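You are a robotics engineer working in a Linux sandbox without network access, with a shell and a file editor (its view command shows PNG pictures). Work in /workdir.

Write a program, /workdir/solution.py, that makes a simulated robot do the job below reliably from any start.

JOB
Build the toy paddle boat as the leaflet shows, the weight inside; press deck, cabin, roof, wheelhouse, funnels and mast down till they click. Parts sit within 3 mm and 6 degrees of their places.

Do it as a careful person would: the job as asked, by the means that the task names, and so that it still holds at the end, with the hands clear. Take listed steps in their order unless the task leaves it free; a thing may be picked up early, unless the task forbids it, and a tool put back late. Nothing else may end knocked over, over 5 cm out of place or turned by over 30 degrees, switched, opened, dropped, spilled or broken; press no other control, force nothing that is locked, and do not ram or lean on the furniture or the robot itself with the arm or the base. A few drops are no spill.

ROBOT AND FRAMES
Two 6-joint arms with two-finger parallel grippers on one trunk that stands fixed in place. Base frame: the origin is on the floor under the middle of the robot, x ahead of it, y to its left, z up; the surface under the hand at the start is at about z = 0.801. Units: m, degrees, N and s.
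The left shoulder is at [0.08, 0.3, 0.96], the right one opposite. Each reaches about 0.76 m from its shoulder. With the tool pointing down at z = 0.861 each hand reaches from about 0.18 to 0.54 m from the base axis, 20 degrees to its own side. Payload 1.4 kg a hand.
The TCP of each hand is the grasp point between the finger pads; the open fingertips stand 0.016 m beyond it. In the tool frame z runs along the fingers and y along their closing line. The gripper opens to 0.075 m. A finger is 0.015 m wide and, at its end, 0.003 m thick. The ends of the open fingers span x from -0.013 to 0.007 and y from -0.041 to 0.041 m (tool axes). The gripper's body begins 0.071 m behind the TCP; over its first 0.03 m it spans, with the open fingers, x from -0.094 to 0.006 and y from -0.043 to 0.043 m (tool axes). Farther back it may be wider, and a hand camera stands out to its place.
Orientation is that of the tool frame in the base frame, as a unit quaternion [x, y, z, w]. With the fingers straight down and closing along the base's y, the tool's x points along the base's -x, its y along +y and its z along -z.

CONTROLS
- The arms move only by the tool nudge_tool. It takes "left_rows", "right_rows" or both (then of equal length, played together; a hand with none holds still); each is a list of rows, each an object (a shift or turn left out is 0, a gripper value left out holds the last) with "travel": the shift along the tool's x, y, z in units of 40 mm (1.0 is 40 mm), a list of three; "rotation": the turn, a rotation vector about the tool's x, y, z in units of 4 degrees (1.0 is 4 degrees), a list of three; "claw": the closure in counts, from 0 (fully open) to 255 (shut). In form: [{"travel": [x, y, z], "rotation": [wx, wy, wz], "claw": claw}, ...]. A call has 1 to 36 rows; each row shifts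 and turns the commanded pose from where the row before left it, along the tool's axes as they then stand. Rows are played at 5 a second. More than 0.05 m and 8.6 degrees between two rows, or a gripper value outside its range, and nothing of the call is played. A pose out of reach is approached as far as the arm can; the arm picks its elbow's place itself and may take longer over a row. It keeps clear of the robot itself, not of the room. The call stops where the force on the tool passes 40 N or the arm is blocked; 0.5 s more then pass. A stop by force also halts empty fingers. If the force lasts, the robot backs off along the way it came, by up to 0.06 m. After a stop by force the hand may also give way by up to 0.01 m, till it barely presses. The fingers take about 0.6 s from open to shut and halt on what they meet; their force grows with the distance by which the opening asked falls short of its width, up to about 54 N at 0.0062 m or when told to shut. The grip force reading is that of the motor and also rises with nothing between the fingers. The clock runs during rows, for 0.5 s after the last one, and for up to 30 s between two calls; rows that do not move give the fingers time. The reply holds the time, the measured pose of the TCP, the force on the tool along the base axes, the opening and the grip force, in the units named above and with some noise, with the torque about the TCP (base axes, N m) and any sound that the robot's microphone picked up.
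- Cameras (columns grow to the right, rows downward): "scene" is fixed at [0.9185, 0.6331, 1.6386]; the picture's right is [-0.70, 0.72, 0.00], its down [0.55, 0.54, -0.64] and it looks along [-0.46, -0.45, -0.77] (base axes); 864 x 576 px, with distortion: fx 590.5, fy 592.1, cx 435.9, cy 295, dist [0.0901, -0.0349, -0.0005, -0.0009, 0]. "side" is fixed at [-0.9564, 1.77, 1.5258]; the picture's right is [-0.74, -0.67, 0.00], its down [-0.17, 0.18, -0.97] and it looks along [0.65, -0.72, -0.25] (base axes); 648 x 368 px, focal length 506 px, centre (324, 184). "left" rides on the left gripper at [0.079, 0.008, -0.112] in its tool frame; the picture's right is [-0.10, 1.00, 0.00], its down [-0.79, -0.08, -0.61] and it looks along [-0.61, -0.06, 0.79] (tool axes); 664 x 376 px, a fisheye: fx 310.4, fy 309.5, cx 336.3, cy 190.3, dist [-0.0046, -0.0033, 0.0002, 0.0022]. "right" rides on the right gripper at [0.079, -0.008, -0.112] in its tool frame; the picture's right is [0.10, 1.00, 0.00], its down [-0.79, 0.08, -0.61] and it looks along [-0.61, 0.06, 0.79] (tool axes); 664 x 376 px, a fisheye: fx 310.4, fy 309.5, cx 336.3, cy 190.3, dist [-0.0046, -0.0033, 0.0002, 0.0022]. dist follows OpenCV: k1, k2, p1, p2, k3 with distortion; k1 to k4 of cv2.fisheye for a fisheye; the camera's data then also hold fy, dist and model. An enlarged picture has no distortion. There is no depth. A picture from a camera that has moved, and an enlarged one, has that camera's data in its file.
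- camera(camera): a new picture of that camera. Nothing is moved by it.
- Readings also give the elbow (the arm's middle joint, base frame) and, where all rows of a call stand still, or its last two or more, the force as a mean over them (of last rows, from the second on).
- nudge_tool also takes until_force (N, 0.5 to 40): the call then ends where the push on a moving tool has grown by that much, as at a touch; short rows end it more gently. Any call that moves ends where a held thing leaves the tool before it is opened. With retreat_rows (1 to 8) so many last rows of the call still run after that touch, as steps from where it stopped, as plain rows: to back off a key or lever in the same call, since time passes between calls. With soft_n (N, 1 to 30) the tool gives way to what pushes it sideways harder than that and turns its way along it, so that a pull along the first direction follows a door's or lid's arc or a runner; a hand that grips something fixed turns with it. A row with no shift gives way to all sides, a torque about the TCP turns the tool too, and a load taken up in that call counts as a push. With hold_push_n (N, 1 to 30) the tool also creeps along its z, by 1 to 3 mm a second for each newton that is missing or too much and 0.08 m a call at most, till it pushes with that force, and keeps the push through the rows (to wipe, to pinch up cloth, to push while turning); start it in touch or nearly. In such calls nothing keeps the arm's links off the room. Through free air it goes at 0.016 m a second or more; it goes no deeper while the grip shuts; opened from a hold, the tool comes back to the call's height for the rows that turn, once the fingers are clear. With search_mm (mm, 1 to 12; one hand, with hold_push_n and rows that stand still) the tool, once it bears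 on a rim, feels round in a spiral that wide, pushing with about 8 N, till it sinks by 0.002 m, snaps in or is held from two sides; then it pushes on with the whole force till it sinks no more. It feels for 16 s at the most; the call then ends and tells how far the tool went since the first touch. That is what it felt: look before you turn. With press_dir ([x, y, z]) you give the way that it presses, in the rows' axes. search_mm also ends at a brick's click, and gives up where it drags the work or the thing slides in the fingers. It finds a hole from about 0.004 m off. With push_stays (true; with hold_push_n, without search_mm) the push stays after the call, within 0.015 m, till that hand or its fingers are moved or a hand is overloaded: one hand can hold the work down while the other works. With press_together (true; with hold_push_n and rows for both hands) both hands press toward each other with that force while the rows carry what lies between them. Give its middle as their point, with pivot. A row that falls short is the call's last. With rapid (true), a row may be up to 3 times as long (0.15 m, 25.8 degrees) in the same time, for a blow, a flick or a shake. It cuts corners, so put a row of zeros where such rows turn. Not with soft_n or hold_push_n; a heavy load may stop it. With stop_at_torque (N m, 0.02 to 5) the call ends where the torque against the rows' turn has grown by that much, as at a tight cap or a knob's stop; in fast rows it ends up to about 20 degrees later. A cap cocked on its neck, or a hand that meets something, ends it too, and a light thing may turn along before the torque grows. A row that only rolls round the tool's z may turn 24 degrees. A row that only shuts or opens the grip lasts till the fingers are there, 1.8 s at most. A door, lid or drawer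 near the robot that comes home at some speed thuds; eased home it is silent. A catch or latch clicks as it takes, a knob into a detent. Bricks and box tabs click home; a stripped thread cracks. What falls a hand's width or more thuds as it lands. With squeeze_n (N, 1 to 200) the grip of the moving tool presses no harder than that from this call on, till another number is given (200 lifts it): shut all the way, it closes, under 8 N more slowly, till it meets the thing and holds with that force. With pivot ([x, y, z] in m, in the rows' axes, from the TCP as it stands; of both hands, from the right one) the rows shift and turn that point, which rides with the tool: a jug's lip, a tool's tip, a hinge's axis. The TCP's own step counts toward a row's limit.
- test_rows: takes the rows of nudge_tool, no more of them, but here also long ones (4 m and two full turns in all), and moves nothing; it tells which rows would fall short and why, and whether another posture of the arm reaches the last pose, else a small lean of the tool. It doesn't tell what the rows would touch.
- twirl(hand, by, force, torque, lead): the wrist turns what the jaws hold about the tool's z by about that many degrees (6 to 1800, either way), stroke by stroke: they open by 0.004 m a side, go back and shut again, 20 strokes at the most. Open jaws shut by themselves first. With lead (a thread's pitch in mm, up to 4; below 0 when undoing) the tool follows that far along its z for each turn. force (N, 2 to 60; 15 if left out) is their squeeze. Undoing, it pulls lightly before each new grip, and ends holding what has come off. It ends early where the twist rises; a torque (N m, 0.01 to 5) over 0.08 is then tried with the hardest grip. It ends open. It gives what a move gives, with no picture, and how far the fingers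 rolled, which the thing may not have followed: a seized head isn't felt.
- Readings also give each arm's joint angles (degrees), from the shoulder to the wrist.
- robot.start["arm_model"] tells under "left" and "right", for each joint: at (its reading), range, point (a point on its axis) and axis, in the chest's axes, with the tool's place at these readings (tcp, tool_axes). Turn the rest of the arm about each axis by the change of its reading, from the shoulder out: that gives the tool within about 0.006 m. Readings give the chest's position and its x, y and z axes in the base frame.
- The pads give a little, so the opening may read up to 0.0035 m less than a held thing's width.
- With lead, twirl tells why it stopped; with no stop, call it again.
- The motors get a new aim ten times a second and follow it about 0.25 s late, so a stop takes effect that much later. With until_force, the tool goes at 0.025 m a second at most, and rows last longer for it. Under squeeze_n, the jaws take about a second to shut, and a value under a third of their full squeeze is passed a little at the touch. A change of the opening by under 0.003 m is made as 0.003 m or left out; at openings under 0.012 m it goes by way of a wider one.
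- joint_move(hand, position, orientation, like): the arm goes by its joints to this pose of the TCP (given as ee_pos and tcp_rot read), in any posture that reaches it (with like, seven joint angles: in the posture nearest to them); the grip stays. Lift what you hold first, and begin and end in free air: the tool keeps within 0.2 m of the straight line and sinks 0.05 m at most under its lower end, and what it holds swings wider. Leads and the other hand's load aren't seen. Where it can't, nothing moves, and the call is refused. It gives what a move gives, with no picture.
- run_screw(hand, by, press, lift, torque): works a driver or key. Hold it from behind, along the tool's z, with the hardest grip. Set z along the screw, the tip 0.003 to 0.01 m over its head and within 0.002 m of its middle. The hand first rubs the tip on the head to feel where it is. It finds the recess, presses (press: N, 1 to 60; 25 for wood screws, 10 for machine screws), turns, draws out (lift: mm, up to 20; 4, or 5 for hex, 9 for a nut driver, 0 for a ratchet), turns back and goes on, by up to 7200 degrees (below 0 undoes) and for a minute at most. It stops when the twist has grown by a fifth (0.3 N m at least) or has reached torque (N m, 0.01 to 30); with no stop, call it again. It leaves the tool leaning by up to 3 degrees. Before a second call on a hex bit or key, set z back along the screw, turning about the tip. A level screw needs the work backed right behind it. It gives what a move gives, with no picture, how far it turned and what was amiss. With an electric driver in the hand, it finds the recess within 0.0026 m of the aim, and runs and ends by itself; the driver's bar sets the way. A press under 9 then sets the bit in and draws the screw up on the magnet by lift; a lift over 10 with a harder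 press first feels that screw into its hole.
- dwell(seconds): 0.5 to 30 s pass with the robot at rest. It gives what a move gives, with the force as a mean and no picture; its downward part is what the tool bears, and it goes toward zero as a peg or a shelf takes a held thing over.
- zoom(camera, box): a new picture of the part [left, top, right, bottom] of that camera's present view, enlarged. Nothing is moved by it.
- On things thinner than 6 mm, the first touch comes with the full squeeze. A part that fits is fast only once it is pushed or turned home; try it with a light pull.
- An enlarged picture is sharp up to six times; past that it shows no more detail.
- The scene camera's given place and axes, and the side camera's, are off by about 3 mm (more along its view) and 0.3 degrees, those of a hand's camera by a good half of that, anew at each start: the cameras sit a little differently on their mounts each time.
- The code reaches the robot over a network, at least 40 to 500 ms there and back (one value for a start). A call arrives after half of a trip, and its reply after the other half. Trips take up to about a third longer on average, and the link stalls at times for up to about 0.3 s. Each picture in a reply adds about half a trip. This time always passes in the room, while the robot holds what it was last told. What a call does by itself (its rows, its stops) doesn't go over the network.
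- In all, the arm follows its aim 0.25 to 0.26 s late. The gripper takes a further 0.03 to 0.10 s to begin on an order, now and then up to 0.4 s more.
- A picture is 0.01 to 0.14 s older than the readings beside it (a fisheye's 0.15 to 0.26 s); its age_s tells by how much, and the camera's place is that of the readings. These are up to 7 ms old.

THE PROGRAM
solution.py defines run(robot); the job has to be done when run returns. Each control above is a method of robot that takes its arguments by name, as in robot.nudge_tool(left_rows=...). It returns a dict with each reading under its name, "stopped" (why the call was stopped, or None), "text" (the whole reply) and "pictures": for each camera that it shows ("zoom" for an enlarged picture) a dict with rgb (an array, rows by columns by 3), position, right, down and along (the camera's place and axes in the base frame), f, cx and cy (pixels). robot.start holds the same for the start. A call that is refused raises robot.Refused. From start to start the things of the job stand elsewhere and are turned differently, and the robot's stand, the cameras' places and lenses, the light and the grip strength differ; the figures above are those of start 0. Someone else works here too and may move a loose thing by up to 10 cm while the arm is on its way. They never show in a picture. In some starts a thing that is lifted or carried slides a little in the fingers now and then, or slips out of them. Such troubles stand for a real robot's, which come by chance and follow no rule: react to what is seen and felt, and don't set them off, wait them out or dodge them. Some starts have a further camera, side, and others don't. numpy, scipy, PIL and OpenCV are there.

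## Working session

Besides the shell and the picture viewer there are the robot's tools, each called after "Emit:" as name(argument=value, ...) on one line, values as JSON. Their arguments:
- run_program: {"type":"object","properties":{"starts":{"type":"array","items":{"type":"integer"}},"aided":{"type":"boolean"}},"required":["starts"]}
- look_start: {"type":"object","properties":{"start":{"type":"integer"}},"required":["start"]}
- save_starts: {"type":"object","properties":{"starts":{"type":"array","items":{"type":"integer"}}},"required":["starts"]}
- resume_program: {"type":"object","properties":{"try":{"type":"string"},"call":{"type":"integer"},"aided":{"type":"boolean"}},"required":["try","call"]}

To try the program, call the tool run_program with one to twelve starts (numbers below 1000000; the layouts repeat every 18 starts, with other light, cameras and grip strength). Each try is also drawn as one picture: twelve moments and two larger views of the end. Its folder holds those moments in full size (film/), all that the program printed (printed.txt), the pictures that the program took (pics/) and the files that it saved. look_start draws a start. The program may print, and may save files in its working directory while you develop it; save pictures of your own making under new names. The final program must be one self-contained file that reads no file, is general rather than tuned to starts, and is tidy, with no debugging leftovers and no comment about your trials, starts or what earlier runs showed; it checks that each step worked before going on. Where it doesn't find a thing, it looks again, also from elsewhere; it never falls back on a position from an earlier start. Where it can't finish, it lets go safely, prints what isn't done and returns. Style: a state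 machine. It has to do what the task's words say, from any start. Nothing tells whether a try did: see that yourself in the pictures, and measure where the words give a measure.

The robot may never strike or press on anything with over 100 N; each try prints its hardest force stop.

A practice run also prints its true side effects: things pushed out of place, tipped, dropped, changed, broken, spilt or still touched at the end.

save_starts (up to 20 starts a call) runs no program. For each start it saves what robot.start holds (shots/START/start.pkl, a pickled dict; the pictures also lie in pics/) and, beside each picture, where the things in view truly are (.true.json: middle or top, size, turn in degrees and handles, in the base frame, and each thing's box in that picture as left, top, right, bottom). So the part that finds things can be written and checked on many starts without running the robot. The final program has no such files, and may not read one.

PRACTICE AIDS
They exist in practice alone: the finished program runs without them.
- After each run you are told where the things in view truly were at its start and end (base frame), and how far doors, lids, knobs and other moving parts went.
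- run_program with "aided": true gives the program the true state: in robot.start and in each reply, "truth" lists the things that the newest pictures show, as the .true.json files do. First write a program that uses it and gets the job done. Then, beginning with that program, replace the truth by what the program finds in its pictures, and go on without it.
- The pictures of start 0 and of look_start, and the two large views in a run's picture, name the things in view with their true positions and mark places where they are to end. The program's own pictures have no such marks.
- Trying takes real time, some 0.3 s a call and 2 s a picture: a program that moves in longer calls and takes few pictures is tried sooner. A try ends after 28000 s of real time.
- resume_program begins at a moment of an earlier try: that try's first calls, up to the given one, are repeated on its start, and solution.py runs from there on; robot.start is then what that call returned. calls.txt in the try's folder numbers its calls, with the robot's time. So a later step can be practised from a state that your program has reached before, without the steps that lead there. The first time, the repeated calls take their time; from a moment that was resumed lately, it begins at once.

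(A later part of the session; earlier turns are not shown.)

View /workdir/v/a.png

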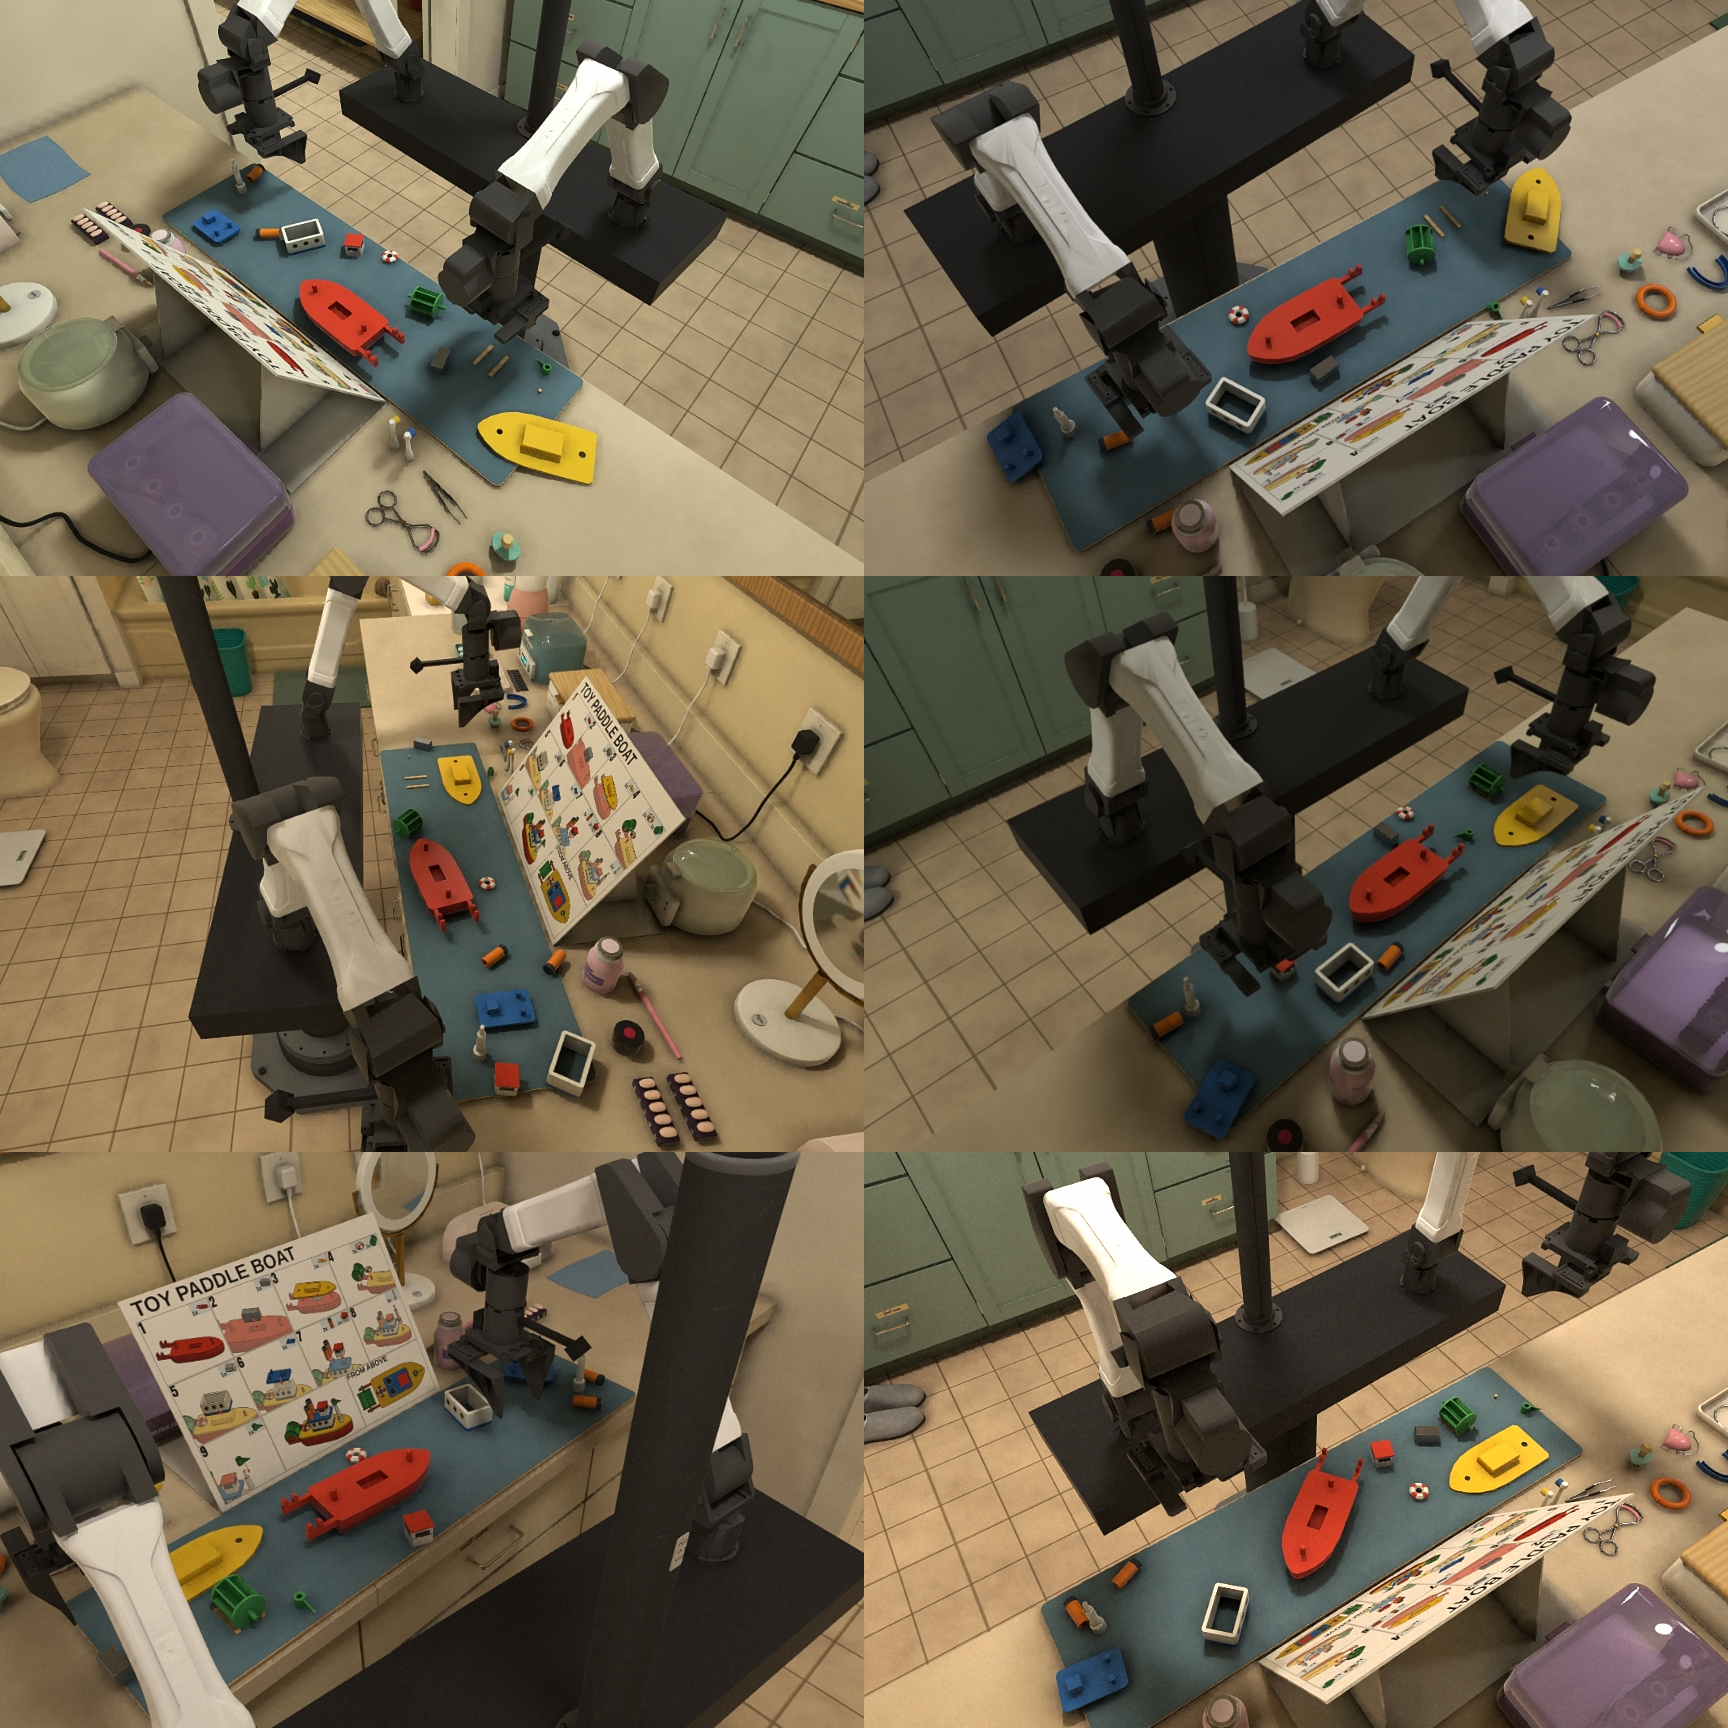

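View /workdir/v/b.png

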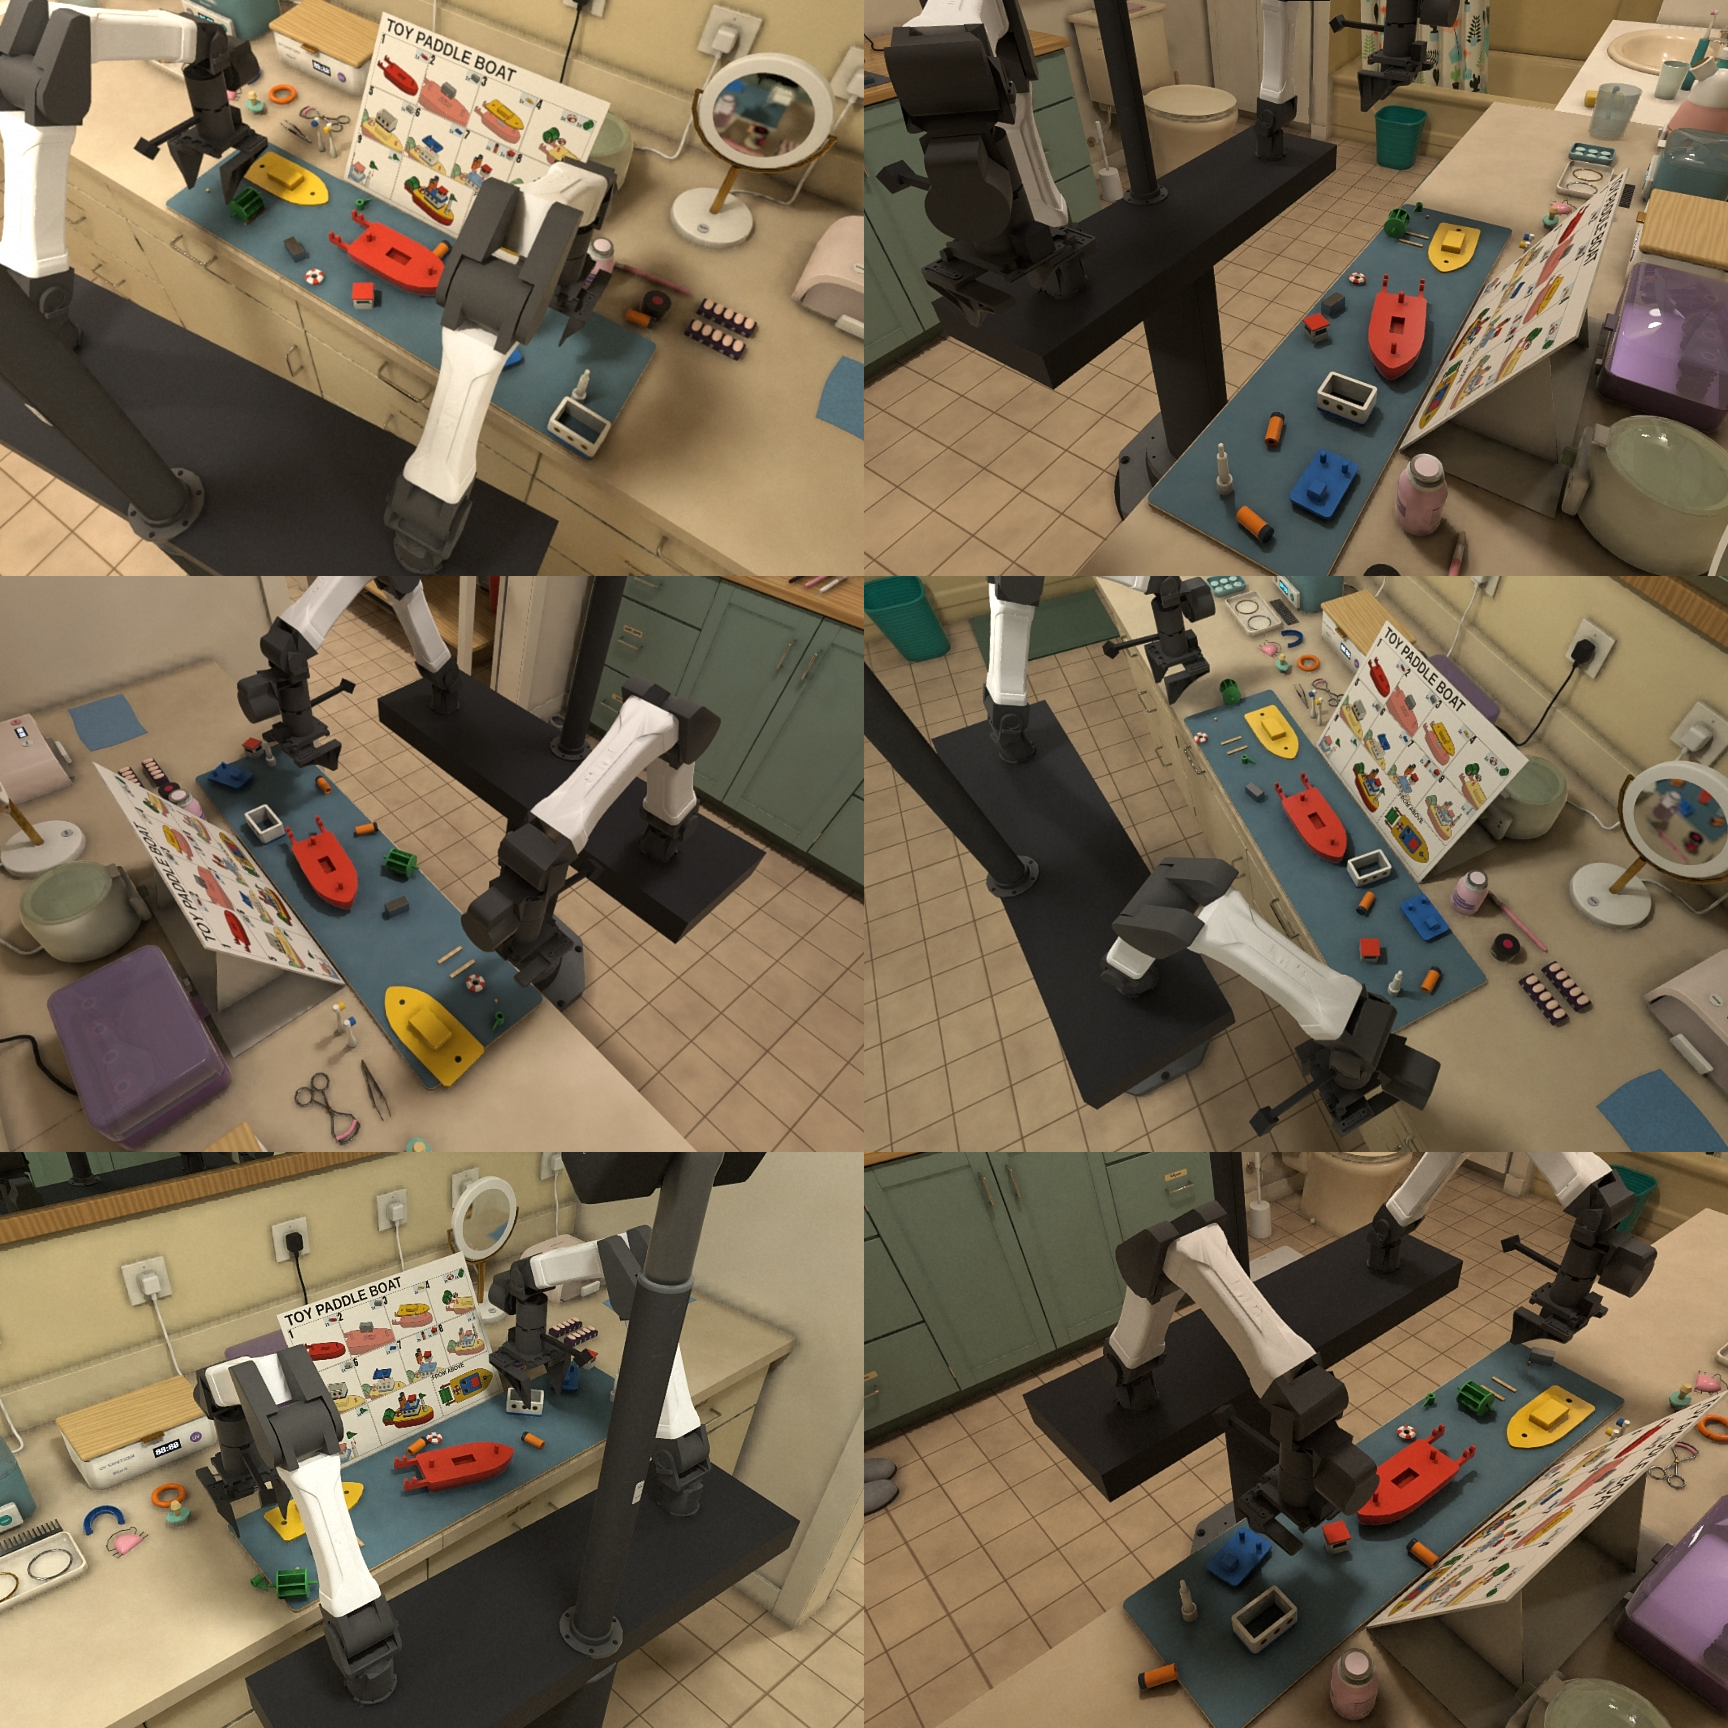

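View /workdir/v/c.png

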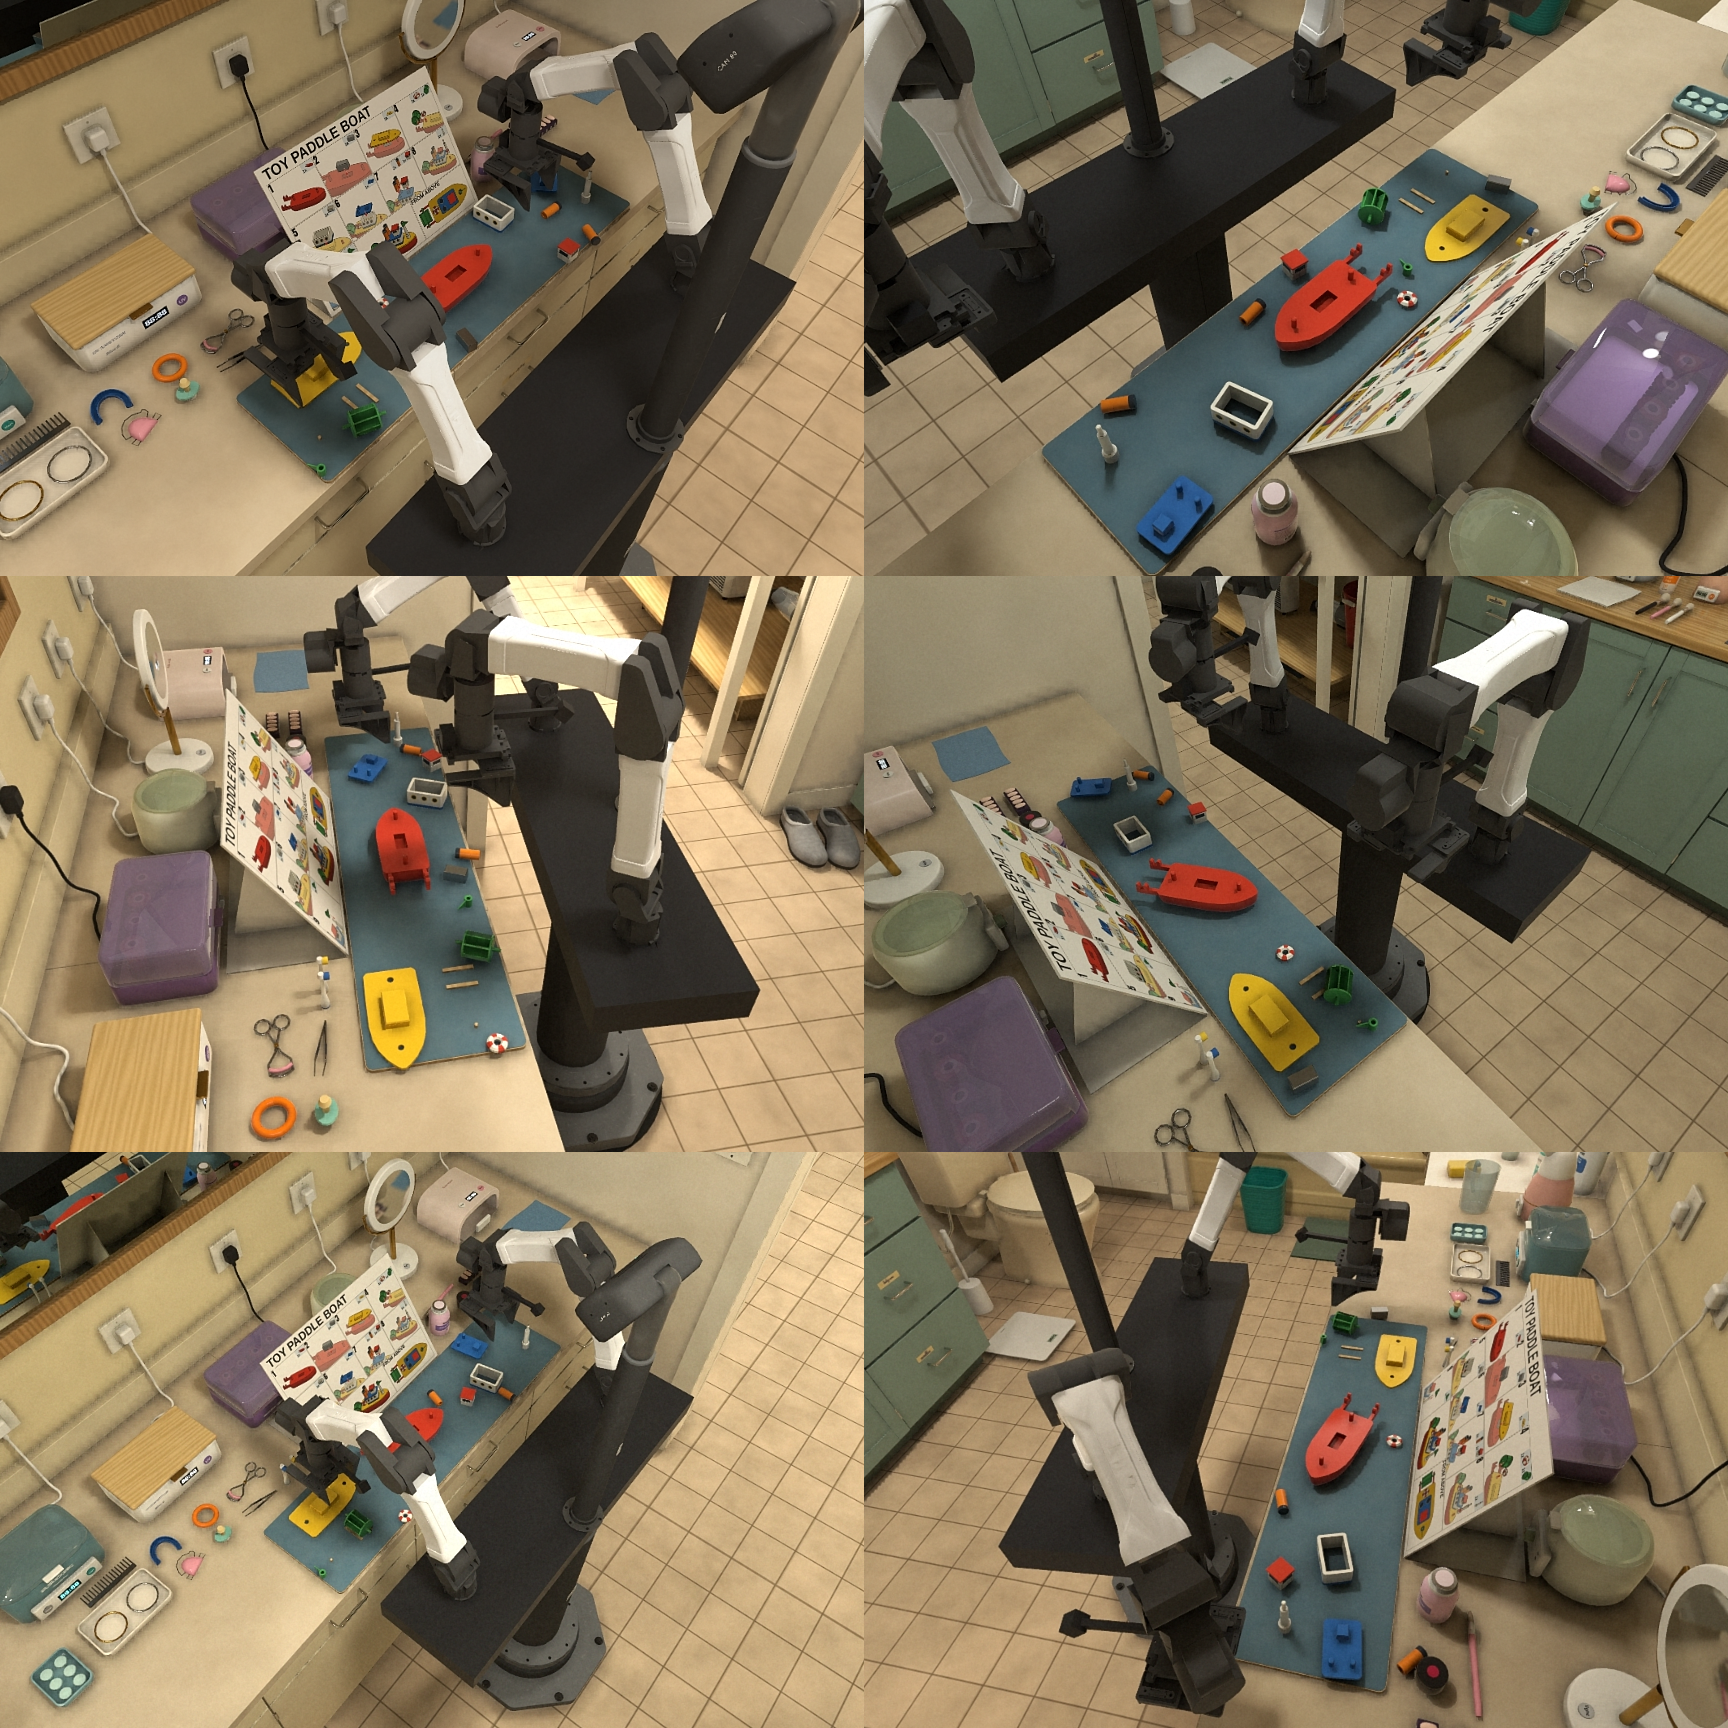

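```bash
cd /workdir && python3 - <<'EOF'
import json,pickle,collections
by=collections.defaultdict(list)
for s in range(18):
    d=pickle.load(open(f'/workdir/shots/{s}/start.pkl','rb'))
    p=d['pictures']['scene']
    print('==',s,len(d['pictures']),p['position'].round(2),p['along'].round(2),p['f'],d['pictures']['left']['f'],d['pictures']['left']['rgb'].shape,d['pictures']['left']['position'].round(3),d['left_ee_pos'],d['right_ee_pos'])
    seen={}
    for c in d['pictures']:
        for t in json.load(open(f'/workdir/shots/{s}/pics/000_{c}.true.json'))['things']:
            if 'centre' in t: seen[(t['name'],tuple(t['centre']))]=t
    for t in seen.values(): by[t['name']].append((s,t))
print(list(by))
for n in ['boat hull','boat work board']:
    print(n)
    for s,t in by[n]: print('  ',s,t['centre'],t.get('size'),t.get('yaw'),t.get('tilt'))
for n in ['metal weight','paddle wheel','green flag','life ring','boat deck','boat cabin','cabin roof','boat wheelhouse','orange funnel','boat mast']:
    print(n,set(tuple(t['size']) for s,t in by[n]))
    print('  '+' | '.join('%d:%.2f,%.2f y%d t%d'%(s,t['centre'][0],t['centre'][1],t['yaw'],t['tilt']) for s,t in by[n]))
EOF
```

```text
== 0 4 [0.92 0.63 1.64] [-0.46 -0.45 -0.77] 590.5 310.4 (376, 664, 3) [0.32  0.308 0.997] [0.399, 0.2987, 0.8837] [0.3975, -0.3028, 0.8835]
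== 1 4 [ 0.86 -0.39  1.82] [-0.39  0.31 -0.87] 739.7 310.4 (376, 664, 3) [0.32  0.31  0.996] [0.3992, 0.3027, 0.8837] [0.3981, -0.3023, 0.8832]
== 2 4 [ 0.24 -0.9   1.6 ] [ 0.06  0.7  -0.71] 575.4 310.4 (376, 664, 3) [0.318 0.31  1.007] [0.396, 0.3006, 0.8934] [0.1904, -0.6261, 0.8815]
== 3 4 [ 0.82 -0.58  1.61] [-0.51  0.43 -0.75] 654.8 310.4 (376, 664, 3) [0.317 0.31  1.   ] [0.3949, 0.302, 0.8854] [0.3913, -0.3021, 0.8844]
== 4 4 [-0.27  0.36  1.54] [ 0.62 -0.48 -0.62] 767.9 310.4 (376, 664, 3) [0.32  0.309 0.994] [0.4006, 0.3006, 0.8821] [0.3981, -0.3019, 0.8834]
== 5 4 [ 0.75 -0.48  1.7 ] [-0.49  0.35 -0.8 ] 656.7 310.4 (376, 664, 3) [0.228 0.309 1.146] [0.3074, 0.3021, 1.0331] [0.2876, -0.3206, 1.0337]
== 6 4 [-0.15 -0.42  1.68] [ 0.53  0.28 -0.8 ] 653.3 310.4 (376, 664, 3) [0.318 0.308 0.993] [0.398, 0.3004, 0.8802] [0.3982, -0.3021, 0.8837]
== 7 4 [ 0.79 -0.78  1.43] [-0.41  0.69 -0.6 ] 595.2 310.4 (376, 664, 3) [0.228 0.309 1.145] [0.3069, 0.3003, 1.0317] [0.2324, -0.4955, 1.0314]
== 8 4 [0.82 0.56 1.62] [-0.42 -0.49 -0.76] 548.4 310.4 (376, 664, 3) [0.319 0.31  0.997] [0.3988, 0.3023, 0.8836] [0.3972, -0.3025, 0.8834]
== 9 4 [ 0.09 -0.73  1.72] [ 0.29  0.45 -0.84] 541.8 310.4 (376, 664, 3) [0.319 0.307 0.996] [0.398, 0.2992, 0.8831] [0.206, -0.6208, 0.881]
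== 10 4 [-0.48  0.58  1.76] [ 0.63 -0.44 -0.64] 769.6 310.4 (376, 664, 3) [0.319 0.307 0.997] [0.3986, 0.298, 0.8838] [0.3999, -0.3004, 0.8838]
== 11 4 [ 0.84 -0.65  1.6 ] [-0.51  0.47 -0.72] 657.3 310.4 (376, 664, 3) [0.321 0.309 0.994] [0.4024, 0.302, 0.882] [0.3965, -0.2979, 0.8797]
== 12 4 [-0.21  0.7   1.92] [ 0.42 -0.49 -0.76] 769.6 310.4 (376, 664, 3) [0.319 0.309 0.997] [0.3984, 0.3015, 0.8837] [0.3988, -0.3, 0.8831]
== 13 4 [ 0.83 -0.51  1.63] [-0.44  0.45 -0.77] 681.6 310.4 (376, 664, 3) [0.228 0.308 1.144] [0.3088, 0.2999, 1.0317] [0.2369, -0.4875, 1.0317]
== 14 4 [0.47 1.07 1.76] [-0.09 -0.72 -0.68] 769.6 310.4 (376, 664, 3) [0.168 0.126 1.145] [0.2482, 0.1179, 1.033] [0.3999, -0.3006, 0.8838]
== 15 4 [0.82 0.57 1.58] [-0.47 -0.49 -0.73] 534.2 310.4 (376, 664, 3) [0.228 0.308 1.144] [0.3077, 0.3, 1.0314] [0.2882, -0.1722, 1.0316]
== 16 4 [-0.29  0.81  2.36] [ 0.34 -0.42 -0.84] 769.6 310.4 (376, 664, 3) [0.319 0.307 0.997] [0.3979, 0.2979, 0.8838] [0.3981, -0.3024, 0.8829]
== 17 4 [ 0.44 -0.86  1.63] [-0.08  0.66 -0.74] 563.3 310.4 (376, 664, 3) [0.32  0.306 0.997] [0.3989, 0.297, 0.8838] [0.2323, -0.6089, 0.8872]
['boat hull', 'metal weight', 'paddle wheel', 'green flag', 'life ring', 'boat deck', 'boat cabin', 'cabin roof', 'boat wheelhouse', 'orange funnel', 'boat mast', 'spare toothbrush head', 'tweezers', 'boat work board', 'dabber dish', 'polish remover dabber', 'gel pot lid', 'gel polish pot', 'pacifier', 'makeup drawer']
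boat hull
   0 [0.585, 0.085, 0.836] [0.22, 0.084, 0.055] -88.0 0
   1 [0.462, -0.049, 0.841] [0.22, 0.084, 0.055] -96.0 0
   2 [0.305, -0.184, 0.841] [0.22, 0.084, 0.055] 104.0 0
   3 [0.411, -0.018, 0.837] [0.22, 0.084, 0.055] -88.0 0
   4 [0.415, -0.04, 0.839] [0.22, 0.084, 0.055] -88.0 0
   5 [0.347, -0.153, 0.831] [0.22, 0.084, 0.055] -57.0 0
   6 [0.446, -0.027, 0.834] [0.22, 0.084, 0.055] -96.0 0
   7 [0.545, -0.077, 0.826] [0.22, 0.084, 0.055] -72.0 0
   8 [0.543, -0.086, 0.836] [0.22, 0.084, 0.055] 80.0 0
   9 [0.494, -0.173, 0.843] [0.22, 0.084, 0.055] -95.0 0
   10 [0.366, -0.069, 0.841] [0.22, 0.084, 0.055] -107.0 0
   11 [0.473, -0.093, 0.845] [0.22, 0.084, 0.055] -92.0 0
   12 [0.406, -0.041, 0.841] [0.22, 0.084, 0.055] -91.0 0
   13 [0.41, -0.021, 0.83] [0.22, 0.084, 0.055] -89.0 0
   14 [0.399, 0.025, 0.832] [0.22, 0.084, 0.055] -88.0 0
   15 [0.491, -0.03, 0.83] [0.22, 0.084, 0.055] 124.0 0
   16 [0.391, 0.082, 0.845] [0.22, 0.084, 0.055] -101.0 0
   17 [0.435, -0.136, 0.843] [0.22, 0.084, 0.055] -112.0 0
boat work board
   0 [0.525, 0.024, 0.809] [0.86, 0.236, 0.017] -87.0 0
   5 [0.357, -0.134, 0.804] [0.86, 0.236, 0.017] -93.0 0
   8 [0.517, -0.071, 0.809] [0.86, 0.236, 0.017] -93.0 0
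   11 [0.467, -0.094, 0.818] [0.86, 0.236, 0.017] -92.0 0
   15 [0.485, -0.037, 0.803] [0.86, 0.236, 0.017] -96.0 0
metal weight {(0.04, 0.02, 0.022)}
  0:0.53,0.26 y23 t0 | 1:0.53,-0.08 y88 t0 | 2:0.31,0.28 y-29 t0 | 3:0.32,0.04 y-179 t0 | 4:0.36,0.32 y-172 t0 | 5:0.32,0.09 y52 t0 | 6:0.39,0.14 y61 t0 | 7:0.42,-0.06 y-102 t0 | 8:0.50,0.07 y-11 t0 | 9:0.44,-0.04 y-79 t0 | 10:0.35,0.22 y150 t0 | 11:0.44,0.32 y-155 t0 | 12:0.30,0.04 y164 t0 | 13:0.44,0.39 y-156 t0 | 14:0.31,0.09 y156 t0 | 15:0.60,0.35 y-18 t0 | 16:0.29,0.14 y-55 t0 | 17:0.50,0.32 y-172 t90
paddle wheel {(0.044, 0.074, 0.044)}
  0:0.46,0.16 y20 t0 | 1:0.46,0.17 y-128 t0 | 2:0.26,-0.01 y136 t0 | 3:0.35,0.27 y-88 t4 | 4:0.35,0.18 y-83 t4 | 5:0.33,0.16 y-93 t4 | 6:0.43,0.26 y-96 t4 | 7:0.41,0.23 y-168 t0 | 8:0.43,0.00 y-154 t0 | 9:0.55,0.27 y168 t27 | 10:0.29,0.30 y151 t0 | 11:0.43,0.13 y-91 t11 | 12:0.32,0.28 y-26 t11 | 13:0.32,0.19 y29 t0 | 14:0.30,0.27 y67 t0 | 15:0.46,0.29 y-52 t0 | 16:0.33,0.32 y-89 t4 | 17:0.42,0.24 y-110 t0
green flag {(0.033, 0.013, 0.017)}
  0:0.41,0.38 y-102 t0 | 1:0.62,0.19 y3 t31 | 2:0.46,0.17 y-104 t0 | 3:0.41,0.14 y-126 t0 | 4:0.30,0.12 y-169 t0 | 5:0.39,0.28 y51 t0 | 6:0.55,0.09 y-23 t0 | 7:0.42,0.33 y-99 t0 | 8:0.51,0.34 y17 t0 | 9:0.47,0.05 y-54 t0 | 10:0.34,0.34 y-167 t90 | 11:0.37,0.07 y-84 t0 | 12:0.32,0.39 y17 t0 | 13:0.44,0.13 y156 t0 | 14:0.31,0.16 y38 t0 | 15:0.47,0.36 y-39 t0 | 16:0.32,0.45 y-3 t0 | 17:0.38,0.18 y-97 t0
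life ring {(0.028, 0.028, 0.01)}
  0:0.42,0.02 y-149 t0 | 1:0.38,-0.12 y31 t0 | 2:0.40,-0.18 y-87 t0 | 3:0.30,0.11 y-32 t0 | 4:0.51,-0.08 y93 t0 | 5:0.40,0.01 y-173 t0 | 6:0.36,0.07 y-137 t0 | 7:0.42,0.03 y-166 t0 | 8:0.49,0.27 y28 t0 | 9:0.42,0.18 y-141 t0 | 10:0.48,-0.09 y15 t0 | 11:0.39,-0.01 y53 t0 | 12:0.48,0.08 y-95 t0 | 13:0.48,0.08 y154 t0 | 14:0.30,0.44 y-166 t0 | 15:0.47,0.18 y-139 t0 | 16:0.27,0.23 y-15 t0 | 17:0.54,-0.11 y-96 t0
boat deck {(0.178, 0.084, 0.019)}
  0:0.53,0.46 y-60 t5 | 1:0.52,0.38 y126 t6 | 2:0.39,0.15 y-86 t0 | 3:0.45,0.26 y-88 t0 | 4:0.45,0.19 y-83 t0 | 5:0.43,0.14 y-93 t0 | 6:0.53,0.24 y-96 t0 | 7:0.53,0.22 y-82 t0 | 8:0.60,0.28 y-87 t0 | 9:0.57,0.10 y-95 t0 | 10:0.44,0.18 y-87 t0 | 11:0.53,0.18 y-92 t0 | 12:0.46,0.24 y-91 t0 | 13:0.46,0.26 y-89 t0 | 14:0.44,0.37 y92 t0 | 15:0.57,0.24 y-96 t0 | 16:0.43,0.31 y-89 t0 | 17:0.54,0.14 y-96 t0
boat cabin {(0.072, 0.048, 0.034)}
  0:0.51,-0.13 y155 t0 | 1:0.50,-0.22 y22 t0 | 2:0.46,-0.54 y-120 t0 | 3:0.48,-0.20 y-88 t0 | 4:0.49,-0.28 y172 t0 | 5:0.39,-0.35 y-48 t0 | 6:0.31,-0.41 y-98 t0 | 7:0.55,-0.25 y4 t0 | 8:0.57,-0.26 y-93 t0 | 9:0.52,-0.33 y-10 t0 | 10:0.45,-0.30 y-133 t0 | 11:0.50,-0.40 y-92 t0 | 12:0.46,-0.24 y-177 t0 | 13:0.45,-0.24 y17 t0 | 14:0.33,-0.14 y158 t0 | 15:0.50,-0.25 y83 t0 | 16:0.35,-0.18 y-167 t0 | 17:0.44,-0.39 y-77 t0
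cabin roof {(0.082, 0.056, 0.028)}
  0:0.61,-0.28 y-87 t0 | 1:0.35,-0.48 y177 t17 | 2:0.38,-0.44 y-177 t0 | 3:0.51,-0.44 y113 t0 | 4:0.51,-0.43 y-140 t0 | 5:0.36,-0.54 y-102 t0 | 6:0.38,-0.25 y-127 t0 | 7:0.58,-0.38 y-88 t0 | 8:0.56,-0.45 y115 t0 | 9:0.55,-0.46 y-96 t0 | 10:0.48,-0.43 y137 t0 | 11:0.40,-0.36 y-78 t0 | 12:0.46,-0.40 y126 t0 | 13:0.49,-0.39 y-81 t0 | 14:0.44,-0.26 y-120 t0 | 15:0.48,-0.46 y143 t0 | 16:0.45,-0.24 y-170 t0 | 17:0.46,-0.53 y92 t0
boat wheelhouse {(0.033, 0.033, 0.03)}
  0:0.45,-0.05 y-53 t0 | 1:0.36,-0.32 y-117 t0 | 2:0.36,-0.56 y80 t0 | 3:0.41,-0.26 y4 t0 | 4:0.32,-0.06 y75 t0 | 5:0.31,0.00 y-115 t0 | 6:0.36,-0.02 y-151 t0 | 7:0.43,-0.14 y-30 t0 | 8:0.47,-0.50 y-66 t0 | 9:0.42,-0.46 y146 t0 | 10:0.50,-0.52 y-74 t0 | 11:0.47,-0.25 y-25 t0 | 12:0.29,-0.26 y178 t0 | 13:0.32,0.00 y-9 t0 | 14:0.31,-0.26 y32 t0 | 15:0.36,-0.21 y163 t0 | 16:0.35,-0.11 y113 t0 | 17:0.36,-0.42 y141 t0
orange funnel {(0.02, 0.02, 0.044)}
  0:0.55,-0.20 y138 t88 | 0:0.46,-0.36 y21 t88 | 1:0.43,-0.37 y76 t88 | 1:0.56,-0.38 y-14 t88 | 2:0.48,-0.36 y123 t88 | 2:0.38,-0.34 y-105 t88 | 3:0.38,-0.43 y85 t88 | 3:0.50,-0.13 y-80 t88 | 4:0.39,-0.45 y37 t88 | 4:0.44,-0.50 y11 t88 | 5:0.25,-0.43 y-70 t88 | 5:0.26,-0.52 y4 t88 | 6:0.51,-0.08 y132 t88 | 6:0.54,-0.43 y-178 t88 | 7:0.48,-0.34 y-69 t88 | 7:0.54,-0.47 y169 t88 | 8:0.41,-0.29 y83 t88 | 8:0.42,-0.12 y-23 t88 | 9:0.48,-0.56 y164 t88 | 9:0.47,-0.38 y-14 t88 | 10:0.47,-0.05 y105 t88 | 10:0.36,-0.24 y-166 t88 | 11:0.46,-0.54 y94 t100 | 11:0.57,-0.17 y-63 t88 | 12:0.28,-0.33 y63 t90 | 12:0.39,-0.34 y42 t88 | 13:0.33,-0.11 y-83 t88 | 13:0.32,-0.34 y-125 t88 | 14:0.28,0.04 y165 t88 | 14:0.34,-0.31 y153 t88 | 15:0.37,-0.41 y-59 t88 | 15:0.38,-0.32 y23 t88 | 16:0.42,-0.06 y163 t88 | 16:0.28,-0.18 y0 t88 | 17:0.34,-0.28 y105 t88 |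 17:0.56,-0.53 y131 t88
boat mast {(0.019, 0.019, 0.081)}
  0:0.51,-0.35 y-87 t0 | 1:0.38,-0.41 y-96 t0 | 2:0.33,-0.51 y-86 t0 | 3:0.38,-0.39 y-88 t0 | 4:0.43,-0.47 y-83 t0 | 5:0.30,-0.50 y-93 t0 | 6:0.36,-0.39 y-96 t0 | 7:0.48,-0.44 y-88 t0 | 8:0.46,-0.44 y-93 t0 | 9:0.41,-0.54 y-95 t0 | 10:0.37,-0.48 y-87 t0 | 11:0.42,-0.46 y-92 t0 | 12:0.35,-0.41 y-91 t0 | 13:0.37,-0.39 y-89 t0 | 14:0.37,-0.35 y-88 t0 | 15:0.41,-0.40 y-96 t0 | 16:0.34,-0.34 y-89 t0 | 17:0.38,-0.50 y-96 t0
```

```bash
cd /workdir && cat > solution.py <<'EOF'
import numpy as np, json, os, sys, time
def run(robot):
    print(os.getcwd(), sys.version, [a for a in dir(robot) if not a.startswith('_')])
    print(json.dumps(robot.start.get('truth'))[:3000])
    r=robot.zoom(camera='scene',box=[110,50,450,370])
    print({k:v for k,v in r.items() if k not in('pictures','truth')})
    print({k:(v if k!='rgb' else v.shape) for k,v in r['pictures']['zoom'].items()})
    for b in ([125,130,300,240],[260,70,420,190],[160,190,310,300],[290,140,440,250],[190,270,320,365],[270,190,450,320]):
        robot.zoom(camera='scene',box=b)
    robot.zoom(camera='scene',box=[270,280,440,400])
    robot.zoom(camera='scene',box=[270,320,360,395])
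    robot.zoom(camera='scene',box=[200,410,330,490])
EOF
```

```text
(no output)
```

Emit:
run_program(starts=[4], aided=true)

```text
start 4: the program ran to its end; ended at 6 s after 10 calls; force stops 0; side effects: none; picture: runs/002_start4/film.png
truly, at the start (base frame, m): boat hull middle [0.415, -0.04, 0.839], turned -88.0 degrees; metal weight middle [0.356, 0.322, 0.823], turned -172.0 degrees; paddle wheel middle [0.347, 0.182, 0.834], turned -83.0 degrees; green flag middle [0.304, 0.119, 0.82], turned -169.0 degrees; life ring middle [0.506, -0.082, 0.817], turned 93.0 degrees; boat deck middle [0.447, 0.187, 0.821], turned -83.0 degrees; boat cabin middle [0.486, -0.279, 0.829], turned 172.0 degrees; cabin roof middle [0.513, -0.434, 0.826], turned -140.0 degrees; boat wheelhouse middle [0.319, -0.058, 0.827], turned 75.0 degrees; orange funnel middle [0.388, -0.446, 0.821], turned 37.0 degrees; orange funnel middle [0.436, -0.504, 0.821], turned 11.0 degrees; boat mast middle [0.432, -0.471, 0.852], turned -83.0 degrees; tweezers middle [0.556, 0.295, 0.807], turned -3.0 degrees; spare toothbrush head middle [0.555, 0.219, 0.842], turned -83.0 degrees; pacifier middle [0.542, 0.404, 0.827], turned -83.0 degrees; spare toothbrush head middle [0.558, 0.189, 0.842], turned -83.0 degrees
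truly, at the end (base frame, m): boat hull middle [0.415, -0.04, 0.839], turned -88.0 degrees; metal weight middle [0.356, 0.322, 0.823], turned -172.0 degrees; paddle wheel middle [0.347, 0.182, 0.834], turned -83.0 degrees; green flag middle [0.304, 0.119, 0.82], turned -169.0 degrees; life ring middle [0.506, -0.082, 0.817], turned 93.0 degrees; boat deck middle [0.447, 0.187, 0.821], turned -83.0 degrees; boat cabin middle [0.486, -0.279, 0.829], turned 172.0 degrees; cabin roof middle [0.513, -0.434, 0.826], turned -140.0 degrees; boat wheelhouse middle [0.319, -0.058, 0.827], turned 75.0 degrees; orange funnel middle [0.388, -0.446, 0.821], turned 37.0 degrees; orange funnel middle [0.436, -0.504, 0.821], turned 11.0 degrees; boat mast middle [0.432, -0.471, 0.852], turned -83.0 degrees; tweezers middle [0.556, 0.295, 0.807], turned -3.0 degrees; spare toothbrush head middle [0.555, 0.219, 0.842], turned -83.0 degrees; pacifier middle [0.542, 0.404, 0.827], turned -83.0 degrees; spare toothbrush head middle [0.558, 0.189, 0.842], turned -83.0 degrees
23], "size": [0.04, 0.02, 0.022], "yaw": -172.0, "tilt": 0, "foot_top_z": [0.812, 0.834]}, {"name": "paddle wheel", "centre": [0.347, 0.182, 0.834], "size": [0.044, 0.074, 0.044], "yaw": -83.0, "tilt": 4, "foot_top_z": [0.81, 0.857]}, {"name": "green flag", "centre": [0.304, 0.119, 0.82], "size": [0.033, 0.013, 0.017], "yaw": -169.0, "tilt": 0, "foot_top_z": [0.812, 0.829]}, {"name": "life ring", "centre": [0.506, -0.082, 0.817], "size": [0.028, 0.028, 0.01], "yaw": 93.0, "tilt": 0, "foot_top_z": [0.812, 0.822]}, {"name": "boat deck", "centre": [0.447, 0.187, 0.821], "size": [0.178, 0.084, 0.019], "yaw": -83.0, "tilt": 0, "foot_top_z": [0.812, 0.831]}, {"name": "boat cabin", "centre": [0.486, -0.279, 0.829], "size":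 [0.072, 0.048, 0.034], "yaw": 172.0, "tilt": 0, "foot_top_z": [0.812, 0.846]}, {"name": "cabin roof", "centre": [0.513, -0.434, 0.826], "size": [0.082, 0.056, 0.028], "yaw": -140.0, "tilt": 0, "foot_top_z": [0.812, 0.84]}, {"name": "boat wheelhouse", "centre": [0.319, -0.058, 0.827], "size": [0.033, 0.033, 0.03], "yaw": 75.0, "tilt": 0, "foot_top_z": [0.812, 0.842]}, {"name": "orange funnel", "centre": [0.388, -0.446, 0.821], "size": [0.02, 0.02, 0.044], "yaw": 37.0, "tilt": 88, "foot_top_z": [0.81, 0.832]}, {"name": "orange funnel", "centre": [0.436, -0.504, 0.821], "size": [0.02, 0.02, 0.044], "yaw": 11.0, "tilt": 88, "foot_top_z": [0.81, 0.831]}, {"name": "boat mast", "centre": [0.432, -0.471, 0.852], "size": [0.019, 0.019, 0.081], "yaw": -83.0, "tilt": 0, "foot_top_z": [0.812, 0.893]}, {"name": "tweezers", "centre": [0.556, 0.295, 0.807], "size": [0.017, 0.091, 0.006], "yaw": -3.0, "tilt": 0, "foot_top_z": [0.804, 0.81]}, {"name": "spare toothbrush head", "centre": [0.555, 0.219, 0.842], "size": [0.014, 0.014, 0.076], "yaw": -83.0, "tilt": 0, "foot_top_z": [0.804, 0.88]}, {"name": "pacifier", "centre": [0.542, 0.404, 0.827], "size": [0.042, 0.032, 0.046], "yaw": -83.0, "tilt": 0, "foot_top_z": [0.804, 0.85]}, {"name": "spare toothbrush head", "centre": [0.558, 0.189, 0.842], "size": [0.014, 0.014, 0.076], "yaw": -83.0, "tilt": 0, "foot_top_z": [0.804, 0.88]}]
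{'stopped': None, 'text': '1.82 times; it has an f, cx and cy of its own', '1.82 times; it has an f, cx and cy of its own': ''}
{'position': array([-0.2697,  0.3616,  1.538 ]), 'right': array([-0.6092, -0.793 ,  0.    ]), 'down': array([-0.4925,  0.3783, -0.7838]), 'along': array([ 0.6216, -0.4775, -0.621 ]), 'f': 1395.7, 'cx': 710.5, 'cy': 440.0, 'age_s': 0.052, 'rgb': (576, 864, 3)}
```

Emit:
look_start(start=4)

```text
clock: 0.0
left_ee_pos: [0.4006, 0.3006, 0.8821]
left_tcp_rot: [-0.001, 1.0, -0.003, 0.005]
left_force: [0.5, 0.9, 0.0]
left_moment: [0.0, -0.05, 0.01]
left_width: 0.075
left_finger_force: 0.0
left_joint angles: [-0.2, 27.1, 0.0, 93.3, 59.0, 89.6, -0.2]
left_elbow: [0.1998, 0.301, 1.1951]
right_ee_pos: [0.3981, -0.3019, 0.8834]
right_tcp_rot: [-0.001, 1.0, -0.004, 0.001]
right_force: [0.4, 0.6, -0.2]
right_moment: [-0.05, 0.03, 0.01]
right_width: 0.075
right_finger_force: 0.2
right_joint angles: [-0.1, 27.0, 0.0, 93.2, 59.7, 90.5, -0.2]
right_elbow: [0.1999, -0.3, 1.1952]
chest position: [0.0001, 0.0, 0.9599]
chest axes: [[1.0, 0.0, 0.0], [0.0, 1.0, 0.0], [0.0, 0.0, 1.0]]
pictures: runs/003_start4/pics/000_scene.png, runs/003_start4/pics/000_right.png, runs/003_start4/pics/000_left.png, runs/003_start4/pics/000_side.png
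```

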